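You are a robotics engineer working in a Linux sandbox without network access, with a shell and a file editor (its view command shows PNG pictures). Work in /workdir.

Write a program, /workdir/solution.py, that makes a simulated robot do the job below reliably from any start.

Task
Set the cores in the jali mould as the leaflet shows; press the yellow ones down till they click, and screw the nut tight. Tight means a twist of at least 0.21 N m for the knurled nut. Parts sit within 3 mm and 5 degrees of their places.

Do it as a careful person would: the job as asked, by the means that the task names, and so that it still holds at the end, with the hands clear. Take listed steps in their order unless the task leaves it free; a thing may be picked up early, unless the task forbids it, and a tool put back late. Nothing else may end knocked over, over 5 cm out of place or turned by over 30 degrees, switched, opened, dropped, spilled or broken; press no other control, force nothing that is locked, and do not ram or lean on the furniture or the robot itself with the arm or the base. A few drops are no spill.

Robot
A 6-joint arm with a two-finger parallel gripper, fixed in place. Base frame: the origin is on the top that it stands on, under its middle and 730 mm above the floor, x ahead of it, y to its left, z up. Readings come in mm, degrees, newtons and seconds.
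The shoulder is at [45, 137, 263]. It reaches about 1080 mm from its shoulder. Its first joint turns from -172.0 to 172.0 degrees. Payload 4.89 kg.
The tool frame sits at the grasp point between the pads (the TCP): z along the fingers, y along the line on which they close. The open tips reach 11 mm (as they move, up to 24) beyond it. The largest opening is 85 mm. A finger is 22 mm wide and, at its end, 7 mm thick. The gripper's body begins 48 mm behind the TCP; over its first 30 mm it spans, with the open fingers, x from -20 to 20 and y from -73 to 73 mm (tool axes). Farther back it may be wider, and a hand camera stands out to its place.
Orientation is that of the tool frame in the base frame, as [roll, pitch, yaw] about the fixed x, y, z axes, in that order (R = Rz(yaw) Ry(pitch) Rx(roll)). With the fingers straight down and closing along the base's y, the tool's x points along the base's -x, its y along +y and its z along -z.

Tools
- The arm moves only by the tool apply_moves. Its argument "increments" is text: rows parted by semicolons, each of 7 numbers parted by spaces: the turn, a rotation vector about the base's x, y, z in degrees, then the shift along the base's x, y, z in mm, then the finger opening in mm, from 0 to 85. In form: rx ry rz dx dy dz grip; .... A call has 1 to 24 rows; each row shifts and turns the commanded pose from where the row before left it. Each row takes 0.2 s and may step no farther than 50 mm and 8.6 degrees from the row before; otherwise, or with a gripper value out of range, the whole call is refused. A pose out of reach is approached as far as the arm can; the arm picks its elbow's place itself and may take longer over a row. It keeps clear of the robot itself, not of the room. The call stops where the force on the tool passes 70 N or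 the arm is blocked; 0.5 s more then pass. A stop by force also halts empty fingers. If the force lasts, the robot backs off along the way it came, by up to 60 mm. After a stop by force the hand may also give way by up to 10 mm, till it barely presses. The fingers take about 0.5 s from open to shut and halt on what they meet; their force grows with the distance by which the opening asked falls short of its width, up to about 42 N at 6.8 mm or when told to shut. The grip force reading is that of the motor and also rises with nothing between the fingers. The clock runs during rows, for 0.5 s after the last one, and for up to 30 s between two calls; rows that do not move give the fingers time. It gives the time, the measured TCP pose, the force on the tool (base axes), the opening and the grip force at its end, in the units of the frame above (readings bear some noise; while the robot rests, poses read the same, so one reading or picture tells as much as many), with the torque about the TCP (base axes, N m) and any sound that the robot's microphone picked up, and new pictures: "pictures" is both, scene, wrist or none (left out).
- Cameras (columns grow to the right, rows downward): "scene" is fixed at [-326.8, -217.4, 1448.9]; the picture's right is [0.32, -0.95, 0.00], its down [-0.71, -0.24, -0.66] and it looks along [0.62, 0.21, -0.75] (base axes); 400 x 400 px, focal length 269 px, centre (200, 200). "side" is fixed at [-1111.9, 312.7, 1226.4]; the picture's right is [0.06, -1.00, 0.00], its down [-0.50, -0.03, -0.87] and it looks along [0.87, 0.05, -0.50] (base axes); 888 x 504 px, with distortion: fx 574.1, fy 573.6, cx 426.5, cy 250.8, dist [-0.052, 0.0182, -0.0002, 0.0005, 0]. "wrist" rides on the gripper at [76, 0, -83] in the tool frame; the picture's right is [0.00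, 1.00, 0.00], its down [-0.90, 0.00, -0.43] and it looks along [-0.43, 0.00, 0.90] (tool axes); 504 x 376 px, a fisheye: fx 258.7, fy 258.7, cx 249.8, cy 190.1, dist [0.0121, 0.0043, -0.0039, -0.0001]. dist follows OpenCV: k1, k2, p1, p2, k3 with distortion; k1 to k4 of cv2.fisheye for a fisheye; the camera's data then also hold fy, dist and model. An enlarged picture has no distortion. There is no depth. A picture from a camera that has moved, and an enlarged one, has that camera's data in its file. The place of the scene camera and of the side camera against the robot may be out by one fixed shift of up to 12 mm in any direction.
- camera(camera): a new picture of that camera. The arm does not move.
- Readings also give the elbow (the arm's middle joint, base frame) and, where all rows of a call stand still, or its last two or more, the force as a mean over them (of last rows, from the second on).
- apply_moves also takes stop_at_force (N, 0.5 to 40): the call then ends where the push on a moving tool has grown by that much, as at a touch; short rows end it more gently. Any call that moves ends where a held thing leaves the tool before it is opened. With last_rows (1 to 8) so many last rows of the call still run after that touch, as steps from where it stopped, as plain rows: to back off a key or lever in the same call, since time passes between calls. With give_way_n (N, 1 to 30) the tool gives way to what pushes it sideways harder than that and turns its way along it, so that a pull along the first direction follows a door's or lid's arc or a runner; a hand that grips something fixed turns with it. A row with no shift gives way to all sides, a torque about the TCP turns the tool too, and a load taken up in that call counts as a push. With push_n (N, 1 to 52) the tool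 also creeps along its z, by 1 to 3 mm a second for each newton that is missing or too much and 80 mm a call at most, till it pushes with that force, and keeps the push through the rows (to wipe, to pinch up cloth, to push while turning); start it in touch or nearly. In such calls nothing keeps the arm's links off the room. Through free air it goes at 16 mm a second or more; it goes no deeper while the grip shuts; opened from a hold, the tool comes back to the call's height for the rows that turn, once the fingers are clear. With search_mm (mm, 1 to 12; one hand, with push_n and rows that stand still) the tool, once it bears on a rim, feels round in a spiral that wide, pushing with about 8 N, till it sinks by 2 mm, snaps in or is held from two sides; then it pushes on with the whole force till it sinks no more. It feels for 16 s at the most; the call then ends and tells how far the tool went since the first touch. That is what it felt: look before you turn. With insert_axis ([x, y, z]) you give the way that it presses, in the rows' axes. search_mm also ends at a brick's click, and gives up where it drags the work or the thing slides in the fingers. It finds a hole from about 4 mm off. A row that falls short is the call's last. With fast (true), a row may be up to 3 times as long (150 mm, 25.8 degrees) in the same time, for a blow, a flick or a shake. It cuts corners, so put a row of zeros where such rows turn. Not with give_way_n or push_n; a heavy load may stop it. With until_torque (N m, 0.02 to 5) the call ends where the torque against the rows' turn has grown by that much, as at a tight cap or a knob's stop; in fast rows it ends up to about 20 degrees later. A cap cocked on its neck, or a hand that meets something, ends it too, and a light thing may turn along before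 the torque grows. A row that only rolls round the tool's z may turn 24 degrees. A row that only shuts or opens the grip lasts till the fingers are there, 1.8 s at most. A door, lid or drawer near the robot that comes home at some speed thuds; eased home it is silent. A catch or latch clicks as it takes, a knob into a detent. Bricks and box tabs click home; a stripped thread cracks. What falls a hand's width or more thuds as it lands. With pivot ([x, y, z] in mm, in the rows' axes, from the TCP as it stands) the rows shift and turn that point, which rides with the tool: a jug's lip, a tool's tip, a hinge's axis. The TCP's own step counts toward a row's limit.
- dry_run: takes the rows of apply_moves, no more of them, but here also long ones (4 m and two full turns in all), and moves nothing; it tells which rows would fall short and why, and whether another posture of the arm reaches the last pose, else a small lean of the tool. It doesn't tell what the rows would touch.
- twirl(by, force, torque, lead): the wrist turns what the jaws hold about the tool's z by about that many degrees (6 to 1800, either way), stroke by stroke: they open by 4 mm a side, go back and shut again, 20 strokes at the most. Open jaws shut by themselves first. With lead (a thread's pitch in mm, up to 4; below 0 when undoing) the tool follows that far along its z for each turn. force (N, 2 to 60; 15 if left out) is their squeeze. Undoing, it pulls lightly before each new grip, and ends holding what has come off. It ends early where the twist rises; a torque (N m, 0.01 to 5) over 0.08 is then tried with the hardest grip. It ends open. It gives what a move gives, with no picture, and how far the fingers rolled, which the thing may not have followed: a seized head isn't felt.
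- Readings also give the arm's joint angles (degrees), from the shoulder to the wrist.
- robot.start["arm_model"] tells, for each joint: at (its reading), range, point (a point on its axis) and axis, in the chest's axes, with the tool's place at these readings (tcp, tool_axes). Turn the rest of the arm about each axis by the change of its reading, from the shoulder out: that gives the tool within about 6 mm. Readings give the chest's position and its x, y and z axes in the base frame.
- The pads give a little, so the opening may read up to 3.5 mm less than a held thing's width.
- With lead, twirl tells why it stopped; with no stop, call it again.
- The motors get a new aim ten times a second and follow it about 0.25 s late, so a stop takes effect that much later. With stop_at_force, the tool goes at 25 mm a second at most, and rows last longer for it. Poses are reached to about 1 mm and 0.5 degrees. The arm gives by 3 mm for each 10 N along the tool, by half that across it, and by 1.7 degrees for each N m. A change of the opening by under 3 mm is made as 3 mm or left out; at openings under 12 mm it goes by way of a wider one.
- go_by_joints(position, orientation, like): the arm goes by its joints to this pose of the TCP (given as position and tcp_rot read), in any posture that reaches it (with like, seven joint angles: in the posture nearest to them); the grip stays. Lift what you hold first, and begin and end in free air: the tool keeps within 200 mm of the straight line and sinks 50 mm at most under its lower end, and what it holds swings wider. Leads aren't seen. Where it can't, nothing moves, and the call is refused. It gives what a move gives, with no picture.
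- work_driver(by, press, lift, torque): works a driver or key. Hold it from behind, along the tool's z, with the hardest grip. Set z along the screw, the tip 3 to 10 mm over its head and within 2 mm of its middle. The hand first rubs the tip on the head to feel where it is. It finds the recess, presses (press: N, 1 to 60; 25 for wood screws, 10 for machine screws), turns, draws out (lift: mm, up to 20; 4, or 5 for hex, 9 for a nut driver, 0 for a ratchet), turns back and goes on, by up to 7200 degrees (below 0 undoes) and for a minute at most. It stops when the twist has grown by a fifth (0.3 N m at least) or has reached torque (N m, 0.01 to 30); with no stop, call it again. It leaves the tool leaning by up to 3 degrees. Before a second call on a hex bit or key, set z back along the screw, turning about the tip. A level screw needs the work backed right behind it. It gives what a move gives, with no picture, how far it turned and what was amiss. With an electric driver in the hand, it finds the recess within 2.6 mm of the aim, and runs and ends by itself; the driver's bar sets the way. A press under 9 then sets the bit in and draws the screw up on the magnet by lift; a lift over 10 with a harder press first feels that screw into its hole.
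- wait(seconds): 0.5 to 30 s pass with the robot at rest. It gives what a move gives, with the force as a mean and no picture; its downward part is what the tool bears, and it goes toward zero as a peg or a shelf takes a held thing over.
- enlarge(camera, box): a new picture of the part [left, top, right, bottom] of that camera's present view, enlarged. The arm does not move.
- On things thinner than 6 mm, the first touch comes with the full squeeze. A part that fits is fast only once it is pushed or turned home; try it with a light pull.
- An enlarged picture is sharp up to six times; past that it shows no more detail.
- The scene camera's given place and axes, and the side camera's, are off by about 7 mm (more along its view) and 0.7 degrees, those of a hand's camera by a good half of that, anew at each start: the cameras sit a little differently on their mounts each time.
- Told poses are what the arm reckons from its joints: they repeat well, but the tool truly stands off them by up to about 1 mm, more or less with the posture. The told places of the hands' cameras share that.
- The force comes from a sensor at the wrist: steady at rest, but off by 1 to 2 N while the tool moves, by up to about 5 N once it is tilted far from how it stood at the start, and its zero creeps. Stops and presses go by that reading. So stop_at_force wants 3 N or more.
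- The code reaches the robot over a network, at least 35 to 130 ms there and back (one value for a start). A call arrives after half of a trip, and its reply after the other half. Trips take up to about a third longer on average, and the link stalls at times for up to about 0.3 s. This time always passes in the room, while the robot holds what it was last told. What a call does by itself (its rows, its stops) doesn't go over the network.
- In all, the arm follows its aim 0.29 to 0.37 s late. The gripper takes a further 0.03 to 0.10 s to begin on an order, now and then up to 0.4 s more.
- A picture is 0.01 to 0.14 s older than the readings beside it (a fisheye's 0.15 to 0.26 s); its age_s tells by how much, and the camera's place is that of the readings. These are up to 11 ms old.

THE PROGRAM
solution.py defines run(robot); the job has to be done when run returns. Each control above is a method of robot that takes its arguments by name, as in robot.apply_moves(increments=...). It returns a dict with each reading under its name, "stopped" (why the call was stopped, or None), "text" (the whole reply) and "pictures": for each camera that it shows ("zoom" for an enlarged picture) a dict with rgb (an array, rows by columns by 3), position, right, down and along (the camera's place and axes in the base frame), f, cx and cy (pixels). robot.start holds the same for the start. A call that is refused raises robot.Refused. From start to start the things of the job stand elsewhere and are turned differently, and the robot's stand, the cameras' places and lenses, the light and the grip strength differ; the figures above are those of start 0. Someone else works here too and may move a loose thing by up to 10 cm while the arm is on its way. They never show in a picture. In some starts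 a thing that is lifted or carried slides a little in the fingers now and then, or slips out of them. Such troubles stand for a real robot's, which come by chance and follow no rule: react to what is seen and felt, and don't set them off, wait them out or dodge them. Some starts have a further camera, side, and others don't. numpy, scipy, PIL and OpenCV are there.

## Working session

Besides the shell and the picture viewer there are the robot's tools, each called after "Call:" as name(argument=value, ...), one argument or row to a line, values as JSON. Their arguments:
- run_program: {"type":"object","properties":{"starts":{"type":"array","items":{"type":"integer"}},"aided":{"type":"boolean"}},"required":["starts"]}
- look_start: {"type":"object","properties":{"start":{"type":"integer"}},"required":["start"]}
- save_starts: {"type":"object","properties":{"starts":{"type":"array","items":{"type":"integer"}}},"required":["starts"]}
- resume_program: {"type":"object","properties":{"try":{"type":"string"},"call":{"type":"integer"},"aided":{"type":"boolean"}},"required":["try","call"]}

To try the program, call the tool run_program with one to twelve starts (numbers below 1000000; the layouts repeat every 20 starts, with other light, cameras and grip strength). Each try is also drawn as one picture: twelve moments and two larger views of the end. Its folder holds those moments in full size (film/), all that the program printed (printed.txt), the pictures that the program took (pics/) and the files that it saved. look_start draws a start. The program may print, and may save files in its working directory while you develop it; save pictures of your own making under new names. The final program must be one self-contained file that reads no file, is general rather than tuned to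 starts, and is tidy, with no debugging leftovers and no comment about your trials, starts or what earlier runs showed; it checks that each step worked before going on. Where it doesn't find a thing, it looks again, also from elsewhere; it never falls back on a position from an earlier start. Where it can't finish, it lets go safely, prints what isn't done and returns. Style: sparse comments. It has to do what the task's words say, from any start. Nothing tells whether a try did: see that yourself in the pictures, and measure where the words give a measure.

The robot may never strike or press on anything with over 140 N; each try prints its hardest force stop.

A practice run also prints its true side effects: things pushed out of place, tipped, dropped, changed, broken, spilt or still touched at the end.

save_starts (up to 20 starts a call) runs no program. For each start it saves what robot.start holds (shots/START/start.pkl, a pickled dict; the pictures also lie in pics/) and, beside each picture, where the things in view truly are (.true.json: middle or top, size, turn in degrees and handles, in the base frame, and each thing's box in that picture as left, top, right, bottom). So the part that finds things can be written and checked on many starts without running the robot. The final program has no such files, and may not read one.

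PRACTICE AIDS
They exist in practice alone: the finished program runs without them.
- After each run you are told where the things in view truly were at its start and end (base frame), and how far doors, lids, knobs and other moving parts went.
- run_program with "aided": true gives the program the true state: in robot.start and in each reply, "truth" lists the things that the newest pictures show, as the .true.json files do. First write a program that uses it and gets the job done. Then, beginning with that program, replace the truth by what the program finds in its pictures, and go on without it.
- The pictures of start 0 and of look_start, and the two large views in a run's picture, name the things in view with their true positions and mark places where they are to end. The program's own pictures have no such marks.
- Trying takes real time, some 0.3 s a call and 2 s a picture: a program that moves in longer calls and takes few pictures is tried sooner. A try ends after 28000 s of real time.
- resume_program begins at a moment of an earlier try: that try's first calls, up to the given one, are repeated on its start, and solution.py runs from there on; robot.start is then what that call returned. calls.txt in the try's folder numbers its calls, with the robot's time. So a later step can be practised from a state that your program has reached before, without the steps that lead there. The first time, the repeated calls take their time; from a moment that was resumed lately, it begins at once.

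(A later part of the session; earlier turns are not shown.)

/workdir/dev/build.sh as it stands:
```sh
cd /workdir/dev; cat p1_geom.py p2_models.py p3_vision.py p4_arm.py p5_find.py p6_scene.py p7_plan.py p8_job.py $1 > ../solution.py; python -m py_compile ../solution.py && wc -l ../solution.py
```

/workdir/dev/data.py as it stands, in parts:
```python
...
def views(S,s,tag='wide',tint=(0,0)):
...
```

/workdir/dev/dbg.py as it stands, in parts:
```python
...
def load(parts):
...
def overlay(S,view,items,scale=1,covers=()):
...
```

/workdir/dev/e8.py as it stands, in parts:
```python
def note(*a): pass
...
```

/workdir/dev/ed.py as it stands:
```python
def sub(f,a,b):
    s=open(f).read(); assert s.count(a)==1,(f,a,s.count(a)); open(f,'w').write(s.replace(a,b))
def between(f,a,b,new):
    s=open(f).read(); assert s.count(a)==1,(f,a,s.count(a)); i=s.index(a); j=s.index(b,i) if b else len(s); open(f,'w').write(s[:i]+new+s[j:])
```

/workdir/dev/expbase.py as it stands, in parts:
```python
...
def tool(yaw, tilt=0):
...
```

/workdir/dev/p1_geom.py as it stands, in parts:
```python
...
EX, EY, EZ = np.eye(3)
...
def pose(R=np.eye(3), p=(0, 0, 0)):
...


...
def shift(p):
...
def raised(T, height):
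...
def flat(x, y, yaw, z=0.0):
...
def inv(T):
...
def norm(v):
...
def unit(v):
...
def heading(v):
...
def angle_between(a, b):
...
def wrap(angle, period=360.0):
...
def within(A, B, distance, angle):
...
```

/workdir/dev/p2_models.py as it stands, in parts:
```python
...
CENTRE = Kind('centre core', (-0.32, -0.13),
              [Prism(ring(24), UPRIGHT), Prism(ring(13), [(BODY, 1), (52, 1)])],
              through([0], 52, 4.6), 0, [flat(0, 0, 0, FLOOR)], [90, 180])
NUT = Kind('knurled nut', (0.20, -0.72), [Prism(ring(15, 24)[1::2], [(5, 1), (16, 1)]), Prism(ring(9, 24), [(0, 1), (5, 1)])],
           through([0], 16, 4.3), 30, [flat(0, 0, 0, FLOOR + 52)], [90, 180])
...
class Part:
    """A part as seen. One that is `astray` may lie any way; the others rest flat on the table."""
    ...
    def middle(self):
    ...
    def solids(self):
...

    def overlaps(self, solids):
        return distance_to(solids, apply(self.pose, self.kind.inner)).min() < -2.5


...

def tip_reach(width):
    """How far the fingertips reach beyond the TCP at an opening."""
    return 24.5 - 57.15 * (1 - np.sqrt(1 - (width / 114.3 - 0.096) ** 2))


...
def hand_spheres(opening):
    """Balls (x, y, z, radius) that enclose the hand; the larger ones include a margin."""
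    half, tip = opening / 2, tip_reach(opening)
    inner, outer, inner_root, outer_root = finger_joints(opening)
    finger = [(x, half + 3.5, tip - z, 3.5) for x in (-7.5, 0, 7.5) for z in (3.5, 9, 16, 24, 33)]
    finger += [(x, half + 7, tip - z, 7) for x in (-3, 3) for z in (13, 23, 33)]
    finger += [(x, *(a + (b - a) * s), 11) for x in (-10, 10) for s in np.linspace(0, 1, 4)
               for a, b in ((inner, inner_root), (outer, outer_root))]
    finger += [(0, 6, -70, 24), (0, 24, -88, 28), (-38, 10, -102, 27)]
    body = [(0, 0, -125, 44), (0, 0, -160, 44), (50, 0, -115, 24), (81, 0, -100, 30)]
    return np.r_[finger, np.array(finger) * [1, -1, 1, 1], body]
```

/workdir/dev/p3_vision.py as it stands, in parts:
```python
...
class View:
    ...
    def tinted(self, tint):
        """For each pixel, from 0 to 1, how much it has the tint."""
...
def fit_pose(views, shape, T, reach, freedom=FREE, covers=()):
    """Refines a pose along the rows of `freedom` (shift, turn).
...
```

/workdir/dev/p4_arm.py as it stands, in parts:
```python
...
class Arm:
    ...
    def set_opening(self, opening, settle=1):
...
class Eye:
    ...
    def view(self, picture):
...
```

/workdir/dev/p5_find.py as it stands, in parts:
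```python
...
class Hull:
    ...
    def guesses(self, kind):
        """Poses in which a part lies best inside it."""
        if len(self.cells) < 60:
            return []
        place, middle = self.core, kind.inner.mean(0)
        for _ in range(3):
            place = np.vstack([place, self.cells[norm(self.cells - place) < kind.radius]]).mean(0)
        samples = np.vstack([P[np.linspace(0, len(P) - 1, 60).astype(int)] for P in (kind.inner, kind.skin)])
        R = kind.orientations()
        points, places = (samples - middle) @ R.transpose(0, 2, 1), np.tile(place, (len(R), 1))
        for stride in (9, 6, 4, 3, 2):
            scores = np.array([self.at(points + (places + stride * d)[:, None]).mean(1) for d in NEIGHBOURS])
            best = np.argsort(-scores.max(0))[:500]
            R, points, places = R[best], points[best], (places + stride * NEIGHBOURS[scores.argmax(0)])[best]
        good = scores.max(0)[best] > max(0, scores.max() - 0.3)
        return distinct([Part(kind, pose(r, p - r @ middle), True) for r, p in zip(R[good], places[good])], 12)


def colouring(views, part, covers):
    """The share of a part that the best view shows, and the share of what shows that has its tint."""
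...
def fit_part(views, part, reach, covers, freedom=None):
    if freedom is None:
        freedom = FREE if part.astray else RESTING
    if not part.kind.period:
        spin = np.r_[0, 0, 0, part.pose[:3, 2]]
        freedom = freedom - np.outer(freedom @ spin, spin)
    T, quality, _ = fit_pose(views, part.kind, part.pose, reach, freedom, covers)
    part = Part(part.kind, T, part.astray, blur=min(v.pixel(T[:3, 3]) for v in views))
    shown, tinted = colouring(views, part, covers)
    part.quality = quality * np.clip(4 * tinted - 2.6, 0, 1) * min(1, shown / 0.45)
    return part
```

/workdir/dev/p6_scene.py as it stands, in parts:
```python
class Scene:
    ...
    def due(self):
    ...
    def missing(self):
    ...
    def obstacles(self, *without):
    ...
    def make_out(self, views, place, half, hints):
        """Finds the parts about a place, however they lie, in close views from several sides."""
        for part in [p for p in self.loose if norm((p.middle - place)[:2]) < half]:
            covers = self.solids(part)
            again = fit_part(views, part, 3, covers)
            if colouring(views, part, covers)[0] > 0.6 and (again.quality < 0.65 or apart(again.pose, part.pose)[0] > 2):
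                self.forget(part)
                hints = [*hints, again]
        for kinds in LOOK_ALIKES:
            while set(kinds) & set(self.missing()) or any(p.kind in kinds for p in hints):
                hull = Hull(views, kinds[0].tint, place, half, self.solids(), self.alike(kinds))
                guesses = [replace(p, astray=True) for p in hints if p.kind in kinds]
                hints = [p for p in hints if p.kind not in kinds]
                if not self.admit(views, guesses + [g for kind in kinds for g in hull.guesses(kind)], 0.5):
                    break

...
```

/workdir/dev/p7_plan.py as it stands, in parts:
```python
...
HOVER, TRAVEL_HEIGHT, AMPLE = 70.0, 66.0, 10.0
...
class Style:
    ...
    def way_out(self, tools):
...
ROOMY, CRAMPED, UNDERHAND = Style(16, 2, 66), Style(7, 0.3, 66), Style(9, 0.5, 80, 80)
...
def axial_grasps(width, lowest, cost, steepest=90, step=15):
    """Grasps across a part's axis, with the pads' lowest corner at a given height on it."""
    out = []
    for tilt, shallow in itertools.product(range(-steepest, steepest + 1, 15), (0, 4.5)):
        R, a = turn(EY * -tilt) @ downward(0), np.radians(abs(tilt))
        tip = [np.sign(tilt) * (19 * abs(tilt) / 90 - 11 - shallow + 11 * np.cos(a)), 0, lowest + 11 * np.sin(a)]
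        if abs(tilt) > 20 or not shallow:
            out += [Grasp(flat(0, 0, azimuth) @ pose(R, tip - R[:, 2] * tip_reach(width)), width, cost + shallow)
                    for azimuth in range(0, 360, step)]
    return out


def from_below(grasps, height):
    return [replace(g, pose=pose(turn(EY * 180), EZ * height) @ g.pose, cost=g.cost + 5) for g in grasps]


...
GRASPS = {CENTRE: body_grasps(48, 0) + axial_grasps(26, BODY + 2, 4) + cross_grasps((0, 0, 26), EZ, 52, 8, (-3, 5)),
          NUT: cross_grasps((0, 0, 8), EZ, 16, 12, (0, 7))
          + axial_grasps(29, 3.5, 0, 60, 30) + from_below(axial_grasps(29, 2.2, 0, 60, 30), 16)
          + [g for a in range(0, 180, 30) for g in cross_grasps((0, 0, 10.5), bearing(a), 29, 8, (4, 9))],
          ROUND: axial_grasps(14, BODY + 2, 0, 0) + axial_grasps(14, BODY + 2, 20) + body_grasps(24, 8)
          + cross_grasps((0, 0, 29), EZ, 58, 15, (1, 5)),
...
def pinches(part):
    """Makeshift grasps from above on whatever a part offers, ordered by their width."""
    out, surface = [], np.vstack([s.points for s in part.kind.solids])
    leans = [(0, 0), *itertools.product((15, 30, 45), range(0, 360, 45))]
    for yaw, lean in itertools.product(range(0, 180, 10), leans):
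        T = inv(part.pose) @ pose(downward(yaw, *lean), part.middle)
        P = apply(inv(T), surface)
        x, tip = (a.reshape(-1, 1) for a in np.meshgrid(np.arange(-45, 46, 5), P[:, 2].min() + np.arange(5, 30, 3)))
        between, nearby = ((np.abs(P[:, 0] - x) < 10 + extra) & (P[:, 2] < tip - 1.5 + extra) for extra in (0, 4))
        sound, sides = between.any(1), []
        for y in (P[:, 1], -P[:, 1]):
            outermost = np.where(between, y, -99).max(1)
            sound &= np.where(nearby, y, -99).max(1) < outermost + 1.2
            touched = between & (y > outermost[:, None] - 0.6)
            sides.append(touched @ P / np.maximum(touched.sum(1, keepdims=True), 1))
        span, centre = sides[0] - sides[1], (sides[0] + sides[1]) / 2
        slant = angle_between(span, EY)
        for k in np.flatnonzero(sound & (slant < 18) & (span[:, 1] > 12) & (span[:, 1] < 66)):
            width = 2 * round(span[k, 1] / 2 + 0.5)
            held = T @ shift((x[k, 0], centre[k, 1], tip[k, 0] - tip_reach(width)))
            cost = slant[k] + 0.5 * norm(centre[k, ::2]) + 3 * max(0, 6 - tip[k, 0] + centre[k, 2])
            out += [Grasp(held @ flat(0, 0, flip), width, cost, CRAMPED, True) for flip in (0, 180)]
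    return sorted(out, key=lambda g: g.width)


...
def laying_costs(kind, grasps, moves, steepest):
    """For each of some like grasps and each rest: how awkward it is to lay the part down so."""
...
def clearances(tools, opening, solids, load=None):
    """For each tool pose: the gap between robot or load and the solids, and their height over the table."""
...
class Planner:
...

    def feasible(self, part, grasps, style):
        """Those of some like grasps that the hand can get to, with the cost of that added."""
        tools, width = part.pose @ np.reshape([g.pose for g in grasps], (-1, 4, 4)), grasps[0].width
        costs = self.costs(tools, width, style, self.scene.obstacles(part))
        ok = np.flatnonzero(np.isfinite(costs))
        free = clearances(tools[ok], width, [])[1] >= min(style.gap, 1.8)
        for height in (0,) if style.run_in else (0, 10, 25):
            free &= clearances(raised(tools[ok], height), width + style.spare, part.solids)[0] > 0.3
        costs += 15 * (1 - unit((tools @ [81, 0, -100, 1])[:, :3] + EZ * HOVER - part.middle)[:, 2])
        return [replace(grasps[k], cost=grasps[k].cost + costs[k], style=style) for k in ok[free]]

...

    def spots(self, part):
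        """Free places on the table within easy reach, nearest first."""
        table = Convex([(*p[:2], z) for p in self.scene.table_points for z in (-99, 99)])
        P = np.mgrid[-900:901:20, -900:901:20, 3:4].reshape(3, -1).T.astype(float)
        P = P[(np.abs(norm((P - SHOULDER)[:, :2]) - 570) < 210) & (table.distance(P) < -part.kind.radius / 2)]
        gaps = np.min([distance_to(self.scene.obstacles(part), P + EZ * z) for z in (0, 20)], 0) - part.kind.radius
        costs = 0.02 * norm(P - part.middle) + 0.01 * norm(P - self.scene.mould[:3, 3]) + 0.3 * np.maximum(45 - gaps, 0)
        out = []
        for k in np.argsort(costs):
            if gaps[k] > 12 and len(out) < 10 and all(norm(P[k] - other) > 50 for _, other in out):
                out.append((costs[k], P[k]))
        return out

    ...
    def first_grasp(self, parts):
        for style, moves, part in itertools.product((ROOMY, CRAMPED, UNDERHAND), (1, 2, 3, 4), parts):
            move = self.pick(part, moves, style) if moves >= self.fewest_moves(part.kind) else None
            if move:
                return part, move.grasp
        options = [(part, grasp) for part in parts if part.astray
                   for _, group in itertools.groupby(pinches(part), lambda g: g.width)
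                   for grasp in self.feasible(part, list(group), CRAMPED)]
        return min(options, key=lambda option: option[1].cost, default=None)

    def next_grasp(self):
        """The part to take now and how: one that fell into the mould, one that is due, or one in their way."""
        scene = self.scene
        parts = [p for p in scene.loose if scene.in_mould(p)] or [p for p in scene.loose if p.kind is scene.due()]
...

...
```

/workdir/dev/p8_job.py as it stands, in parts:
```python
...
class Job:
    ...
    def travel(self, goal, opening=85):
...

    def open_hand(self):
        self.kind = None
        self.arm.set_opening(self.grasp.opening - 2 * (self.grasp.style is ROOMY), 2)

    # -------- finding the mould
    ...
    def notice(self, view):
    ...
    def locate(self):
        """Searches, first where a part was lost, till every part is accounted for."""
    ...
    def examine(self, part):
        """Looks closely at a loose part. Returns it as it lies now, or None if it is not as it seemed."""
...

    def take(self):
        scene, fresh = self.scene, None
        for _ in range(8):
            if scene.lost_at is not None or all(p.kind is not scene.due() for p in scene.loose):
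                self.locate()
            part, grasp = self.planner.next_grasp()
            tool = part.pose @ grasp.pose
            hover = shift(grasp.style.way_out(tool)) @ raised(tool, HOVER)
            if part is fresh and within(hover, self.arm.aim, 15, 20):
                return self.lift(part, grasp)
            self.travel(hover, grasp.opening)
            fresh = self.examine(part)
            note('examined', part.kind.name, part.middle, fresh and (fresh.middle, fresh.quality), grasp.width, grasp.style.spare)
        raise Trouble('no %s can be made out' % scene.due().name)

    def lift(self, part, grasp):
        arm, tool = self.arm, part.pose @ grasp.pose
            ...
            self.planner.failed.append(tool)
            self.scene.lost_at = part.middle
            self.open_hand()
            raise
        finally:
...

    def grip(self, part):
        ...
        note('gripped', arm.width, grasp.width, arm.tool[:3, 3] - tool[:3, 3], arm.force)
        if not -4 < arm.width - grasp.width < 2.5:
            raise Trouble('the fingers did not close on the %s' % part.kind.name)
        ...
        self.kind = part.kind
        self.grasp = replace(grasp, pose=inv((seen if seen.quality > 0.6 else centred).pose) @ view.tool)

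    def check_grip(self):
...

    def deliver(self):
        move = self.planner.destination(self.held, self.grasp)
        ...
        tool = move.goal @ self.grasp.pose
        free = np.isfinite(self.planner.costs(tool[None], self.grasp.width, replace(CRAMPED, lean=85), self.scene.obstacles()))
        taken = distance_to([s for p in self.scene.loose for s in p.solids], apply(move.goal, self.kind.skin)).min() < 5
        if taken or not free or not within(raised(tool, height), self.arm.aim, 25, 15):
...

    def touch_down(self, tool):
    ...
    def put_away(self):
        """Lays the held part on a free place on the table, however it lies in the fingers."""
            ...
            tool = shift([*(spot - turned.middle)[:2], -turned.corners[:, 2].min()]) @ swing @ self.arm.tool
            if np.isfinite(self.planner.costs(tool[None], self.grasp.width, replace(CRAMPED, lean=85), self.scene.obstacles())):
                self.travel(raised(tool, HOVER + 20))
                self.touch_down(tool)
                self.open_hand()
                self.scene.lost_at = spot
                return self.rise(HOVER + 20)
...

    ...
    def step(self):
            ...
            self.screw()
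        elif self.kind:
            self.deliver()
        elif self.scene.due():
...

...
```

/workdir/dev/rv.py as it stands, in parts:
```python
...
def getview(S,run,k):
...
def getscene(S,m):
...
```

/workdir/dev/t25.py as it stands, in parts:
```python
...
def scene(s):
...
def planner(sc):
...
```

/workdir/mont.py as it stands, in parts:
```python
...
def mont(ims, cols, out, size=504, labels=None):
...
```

```bash
cd /workdir/dev; python - <<'E'
from ed import *
between('p7_plan.py',"    def feasible(self, part, grasps, style):","    def spots(",'''    def grasp_costs(self, part, grasps, style):
        """The costs of some grasps of one width; infinite where the hand cannot get there."""
        tools, width = part.pose @ np.array([g.pose for g in grasps]), grasps[0].width
        costs = self.costs(tools, width, style, self.scene.obstacles(part)) + [g.cost for g in grasps]
        ok = np.flatnonzero(np.isfinite(costs))
        free = clearances(tools[ok], width, [])[1] >= min(style.gap, 1.8)
        for height in (0,) if style.run_in else (0, 10, 25):
            free &= clearances(raised(tools[ok], height), width + style.spare, part.solids)[0] > 0.3
        costs[ok[~free]] = np.inf
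        return costs + 15 * (1 - unit((tools @ CAMERA_HOUSING)[:, :3] + EZ * HOVER - part.middle)[:, 2])

    def grasps(self, part, moves, style):
        """The feasible grasps with which a part can be laid down for so many moves, most promising first."""
        out = []
        for group in by_width(GRASPS[part.kind]):
            laying = laying_costs(part.kind, group, moves, 5 if moves == 1 else style.lean).min(1, initial=np.inf)
            ok = np.flatnonzero(np.isfinite(laying))
            if len(ok):
                costs = self.grasp_costs(part, [group[k] for k in ok], style)
                out += [(cost + laying[k], replace(group[k], cost=cost, style=style)) for k, cost in zip(ok, costs) if cost < np.inf]
        return [grasp for _, grasp in sorted(out, key=lambda g: g[0])]

''')
between('p7_plan.py',"        options = [(part, grasp) for part in parts if part.astray","    def next_grasp",'''        options = [(cost, part, grasp) for part in parts if part.astray for group in by_width(pinches(part))
                   for cost, grasp in zip(self.grasp_costs(part, group, CRAMPED), group) if cost < np.inf]
        return min(options, key=lambda option: option[0])[1:] if options else None

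''')
sub('p7_plan.py','''    return sorted(out, key=lambda g: g.width)
''','''    return out


def by_width(grasps):
    return [[g for g in grasps if g.width == width] for width in sorted({g.width for g in grasps})]
''')
sub('p7_plan.py',"whatever a part offers, ordered by their width.","whatever a part offers.")
sub('p2_models.py',"def tip_reach(width):",'''CAMERA_HOUSING = np.array([81, 0, -100, 1])


def tip_reach(width):''')
sub('p2_models.py',"(81, 0, -100, 30)]","(*CAMERA_HOUSING[:3], 30)]")
E
grep -n -B4 -A6 "cannot be made out" ../runs/021_start34/notes.txt | cut -c1-180; sed -n 8,30p ../runs/021_start36/notes.txt | cut -c1-180
cat > t27.py <<'E'
from rv import *
S=load(['p1_geom','p2_models','p3_vision','p4_arm','p5_find','p6_scene','p7_plan'])
ims=[]
v,m=getview(S,'021_start34',16); sc=getscene(S,m); p=S.Part(S.CENTRE,v.tool@S.inv(m['held'][1]),True); q=S.fit_part([v],p,4,sc.solids()); print(q.quality,S.colouring([v],q,sc.solids()))
ims.append(overlay(S,v,[(S.CENTRE,q.pose)])); ims.append(np.dstack([v.tinted(S.CENTRE.tint)*255]*3).astype(np.uint8))
for run,ks,T in (('021_start33',(17,18,19,20),21),('021_start36',(19,20,21,22),23)):
    V=[getview(S,run,k) for k in ks]; sc=getscene(S,getview(S,run,T)[1]); p=[p for p in sc.loose if p.kind is S.CENTRE][0]
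    for v,_ in V[:3]:
        print(S.fit_pose([v],p.kind,p.pose,0.5,S.FREE,sc.solids(p))[1],S.colouring([v],p,sc.solids(p)))
        ims.append(overlay(S,v,[(S.CENTRE,p.pose)],2)[200:-200,200:-200])
mont(ims,4,'/workdir/m.png',400,list(range(8)))
E
python t27.py
```

```text
4-  54.8 v14 examined centre core [  91.48 -284.44   20.8 ] ([  91.28 -284.45   20.8 ] 0.97) 48 16
5-  61.5 v15 there 0.60 (1.00 0.80) 0.35
6-  63.1 v15 gripped 47.60 48 [ 0.19 -0.18  0.25] [-0.51  0.09  0.1 ]
7-  63.1 v16 shut 0.54 [ 0.08 -0.05  0.  ] [0. 0. 0.]
8:  68.6 v17 TROUBLE the centre core cannot be made out in the fingers [ 325.8 -361.8  106.5] 47.60
9:  73.7 v18 TROUBLE the centre core cannot be made out in the fingers [ 325.8 -362.   106.3] 47.60
10-  79.0 v19 grip centre core 0.46 False [ 0.   -0.07  0.  ] [ 0.22  0.13 -0.  ]
11-  88.6 v20 stood 0.19 [0.1  0.24 0.36]
12-  94.6 v22 examined centre core [ 319.97 -360.1    20.8 ] ([ 319.7  -360.12   20.8 ] 0.97) 48 16
13- 100.7 v23 there 0.99 (1.00 0.91) 0.16
14- 102.3 v23 gripped 47.90 48 [ 0.   -0.18  0.58] [-0.18  0.48  0.65]
15- 102.3 v24 shut 0.93 [-0.04  0.04  0.  ] [0. 0. 0.]
  68.3 v16 INJECTED centre core
  69.3 v16 TROUBLE the centre core slipped out [ 548.7 -251.7  119.2] 0.00
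 109.4 v23 study [ 360.16 -295.63   30.  ] 95 4
 109.4 v23 studied [('centre core', array([ 359.8, -295.6,   22.7]), array([-0.45,  0.89,  0.  ]), 0.6)]
 109.4 v23 examined centre core [ 360.16 -295.63   24.  ] None 26 16
 117.8 v25 there 0.85 (1.00 0.88) 0.41
 117.8 v25 examined centre core [ 359.76 -295.59   22.66] ([ 359.76 -295.59   22.66] 0.60) 26 16
 125.5 v26 there 0.88 (0.99 0.88) 0.65
 127.1 v26 gripped 25.70 26 [0.74 0.1  0.43] [0.12 0.32 0.61]
 127.1 v27 shut 0.60 [0. 0. 0.] [0. 0. 0.]
 135.6 v28 grip centre core 1.00 True [ 0.   -0.27  0.67] [1.16 0.68 0.  ]
 143.9 v29 stood -1.15 [ 0.3  -0.06  0.81]
 178.2 v35 study [ 379.04 -239.73   30.  ] 95 4
 178.2 v35 studied [('centre core', array([ 379.3, -238.9,   23.5]), array([ 0.87,  0.5 , -0.  ]), 0.66)]
 178.2 v35 examined centre core [ 379.04 -239.73   24.  ] None 48 16
 187.5 v37 there 0.62 (1.00 0.80) 0.73
 187.5 v37 examined centre core [ 379.33 -238.93   23.51] ([ 379.33 -238.93   23.51] 0.66) 48 16
 194.0 v38 there 0.72 (1.00 0.85) 0.66
 196.2 v38 gripped 47.10 48 [ 0.89 -0.27  0.45] [0.71 0.49 2.16]
 196.2 v39 shut 0.66 [0. 0. 0.] [0. 0. 0.]
 206.3 v40 grip centre core 0.65 True [ 0.   -0.2   1.37] [-0.09 -0.05  0.  ]
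 215.8 v41 stood -0.47 [-0.5   0.69 -0.83]
 222.5 v43 examined centre core [ 379.69 -241.25   20.8 ] ([ 379.7 -241.1   20.8] 0.89) 48 16
0.44347466125708296 (np.float64(1.0), np.float64(0.7642487046632125))
0.9486011444346325 (np.float64(1.0), np.float64(0.8238341968911918))
0.8999220117614184 (np.float64(1.0), np.float64(0.7227979274611399))
0.9590877778356012 (np.float64(1.0), np.float64(0.7979274611398963))
0.9259155141719674 (np.float64(1.0), np.float64(0.8756476683937824))
0.8870656469334286 (np.float64(0.9870466321243523), np.float64(0.7847769028871391))
0.9506103008699504 (np.float64(1.0), np.float64(0.6968911917098446))
```

View /workdir/m.png

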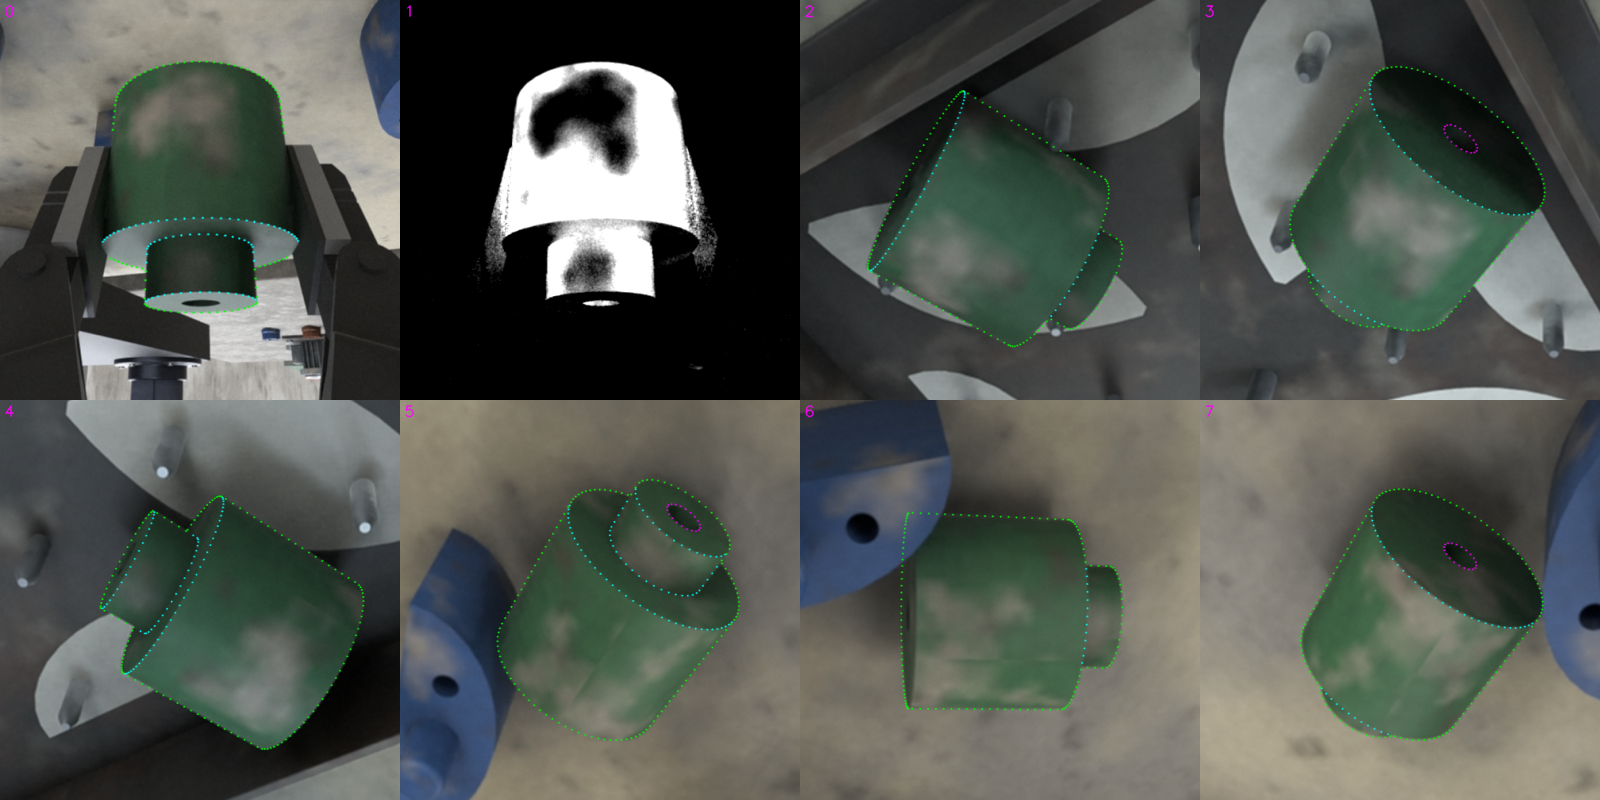

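```bash
cd /workdir/dev; python - <<'E'
from ed import *
sub('p5_find.py',"np.clip(4 * tinted - 2.6, 0, 1)","np.clip(4 * tinted - 1.9, 0, 1)")
sub('p5_find.py',"zip(R[good], places[good])], 12)","zip(R[good], places[good])], 40 if kind is NUT else 12)")
sub('p6_scene.py',"guesses + [g for kind in kinds for g in hull.guesses(kind)], 0.5)","guesses + [g for kind in sought for g in hull.guesses(kind)], 0.5)")
sub('p6_scene.py','''            while set(kinds) & set(self.missing()) or any(p.kind in kinds for p in hints):
''','''            while sought := [k for k in kinds if k in self.missing() or any(p.kind is k for p in hints)]:
''')
sub('p2_models.py','''    def overlaps(self, solids):''','''    def spin_toward(self, T):
        """Picks, of the poses in which it looks the same, the one nearest to T."""
        spin = heading((inv(self.pose) @ T)[:3, 0])
        self.pose = self.pose @ flat(0, 0, spin - wrap(spin, self.kind.period or 0.01))

    def overlaps(self, solids):''')
between('p8_job.py',"    def take(self):","    def lift(",'''    def take(self):
        scene = self.scene
        if scene.lost_at is not None or all(p.kind is not scene.due() for p in scene.loose):
            self.locate()
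        part, grasp = self.planner.next_grasp()
        planned, tool = part.pose, part.pose @ grasp.pose
        self.travel(shift(grasp.style.way_out(tool)) @ raised(tool, HOVER), grasp.opening)
        seen = self.examine(part)
        note('examined', part.kind.name, part.middle, seen and (seen.middle, seen.quality), grasp.width, grasp.style.spare, grasp.makeshift)
        if seen and seen.kind is part.kind:
            seen.spin_toward(planned)
            lenient = replace(grasp.style, gap=0, lean=85)
            if within(seen.pose, planned, 12, 15) and self.planner.grasp_costs(seen, [grasp], lenient) < np.inf:
                self.lift(seen, grasp)

''')
sub('p8_job.py',"if not -4 < arm.width - grasp.width < 2.5:","if not -4 - 0.3 * grasp.width * grasp.makeshift < arm.width - grasp.width < 2.5:")
sub('p8_job.py','''        self.grasp = replace(grasp, pose=inv((seen if seen.quality > 0.6 else centred).pose) @ view.tool)
''','''        self.grasp = replace(grasp, pose=inv((seen if seen.quality > 0.6 else centred).pose) @ view.tool)
''')
sub('p8_job.py','''        elif self.kind:
            self.deliver()''','''        elif self.kind and self.grasp.makeshift:
            self.put_away()
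        elif self.kind:
            self.deliver()''')
sub('p8_job.py','''            if np.isfinite(self.planner.costs(tool[None], self.grasp.width, replace(CRAMPED, lean=85), self.scene.obstacles())):
                self.travel(raised(tool, HOVER + 20))
                self.touch_down(tool)
                self.open_hand()
''','''            if self.has_room(tool, replace(ROOMY, gap=0, lean=85)):
                self.travel(raised(tool, HOVER + 20))
                self.touch_down(tool)
                self.open_hand(ROOMY)
''')
sub('p8_job.py','''        free = np.isfinite(self.planner.costs(tool[None], self.grasp.width, replace(CRAMPED, lean=85), self.scene.obstacles()))
''','''        free = self.has_room(tool, replace(CRAMPED, lean=85))
''')
sub('p8_job.py','''    def deliver(self):''','''    def has_room(self, tool, style):
        return self.planner.costs(tool[None], self.grasp.width, style, self.scene.obstacles())[0] < np.inf

    def deliver(self):''')
sub('p8_job.py','''    def open_hand(self):
        self.kind = None
        self.arm.set_opening(self.grasp.opening - 2 * (self.grasp.style is ROOMY), 2)
''','''    def open_hand(self, style=ROOMY):
        self.kind = None
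        self.arm.set_opening(self.grasp.width + min(style.spare, 14), 2)
''')
sub('p8_job.py',"                self.open_hand(ROOMY)\n","                self.open_hand()\n")
sub('p8_job.py','''            self.scene.lost_at = part.middle
            self.open_hand()
''','''            self.scene.lost_at = part.middle
            self.open_hand(grasp.style)
''')
E
cat > t31.py <<'E'
from rv import *
import glob,time
from collections import Counter
S=load(['p1_geom','p2_models','p3_vision','p4_arm','p5_find','p6_scene','p7_plan'])
for run in sys.argv[1:]:
    run=run.rstrip('/').split('/')[-1]; M=pickle.load(open(f'../runs/{run}/views.pkl','rb'))
    n=next(k for k,m in enumerate(M) if m['loose']); ref=M[n]; sc=getscene(S,ref); old=sc.loose; sc.loose=[]
    wide=[]
    for k in range(1,n):
        if M[k]['fisheye'] is not None:
            v,m=getview(S,run,k); v.camera=v.tool@ref['mount']; v.table_tint=ref['tint']; wide.append(v)
    un=sc.notice(wide)
    d=[min([S.norm(p.middle-q.middle)+S.angle_between(p.pose[:3,2],q.pose[:3,2])/10 for q in old if q.kind is p.kind],default=99) for p in sc.loose]
    print(run,len(wide),len(old),len(sc.loose),'missing',[k.name for k in sc.missing()],'far',[(p.kind.name,p.middle.round(),round(p.quality,2),round(x)) for p,x in zip(sc.loose,d) if x>4],'minq %.2f'%min(p.quality for p in sc.loose),len(un),flush=True)
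E
(python t31.py ../runs/018_* > /tmp/a.txt & python t31.py ../runs/021_* > /tmp/b.txt; wait); cat /tmp/a.txt /tmp/b.txt
```

```text
018_start25 4 14 14 missing [] far [] minq 0.78 0
018_start26 4 14 14 missing [] far [] minq 0.79 0
018_start27 4 14 14 missing [] far [] minq 0.85 0
018_start28 7 14 14 missing [] far [] minq 0.83 0
018_start29 4 14 14 missing [] far [] minq 0.89 0
018_start30 4 13 14 missing [] far [('knurled nut', array([ 413., -201.,    8.]), np.float64(0.8), 99)] minq 0.79 0
021_start31 8 13 13 missing ['yellow core'] far [] minq 0.60 0
021_start32 4 14 14 missing [] far [] minq 0.76 0
021_start33 4 14 14 missing [] far [] minq 0.89 0
021_start34 4 14 14 missing [] far [] minq 0.80 0
021_start35 4 14 14 missing [] far [] minq 0.74 0
021_start36 4 14 14 missing [] far [] minq 0.79 0
021_start37 4 14 14 missing [] far [] minq 0.87 0
021_start38 4 13 13 missing ['yellow core'] far [] minq 0.85 0
```

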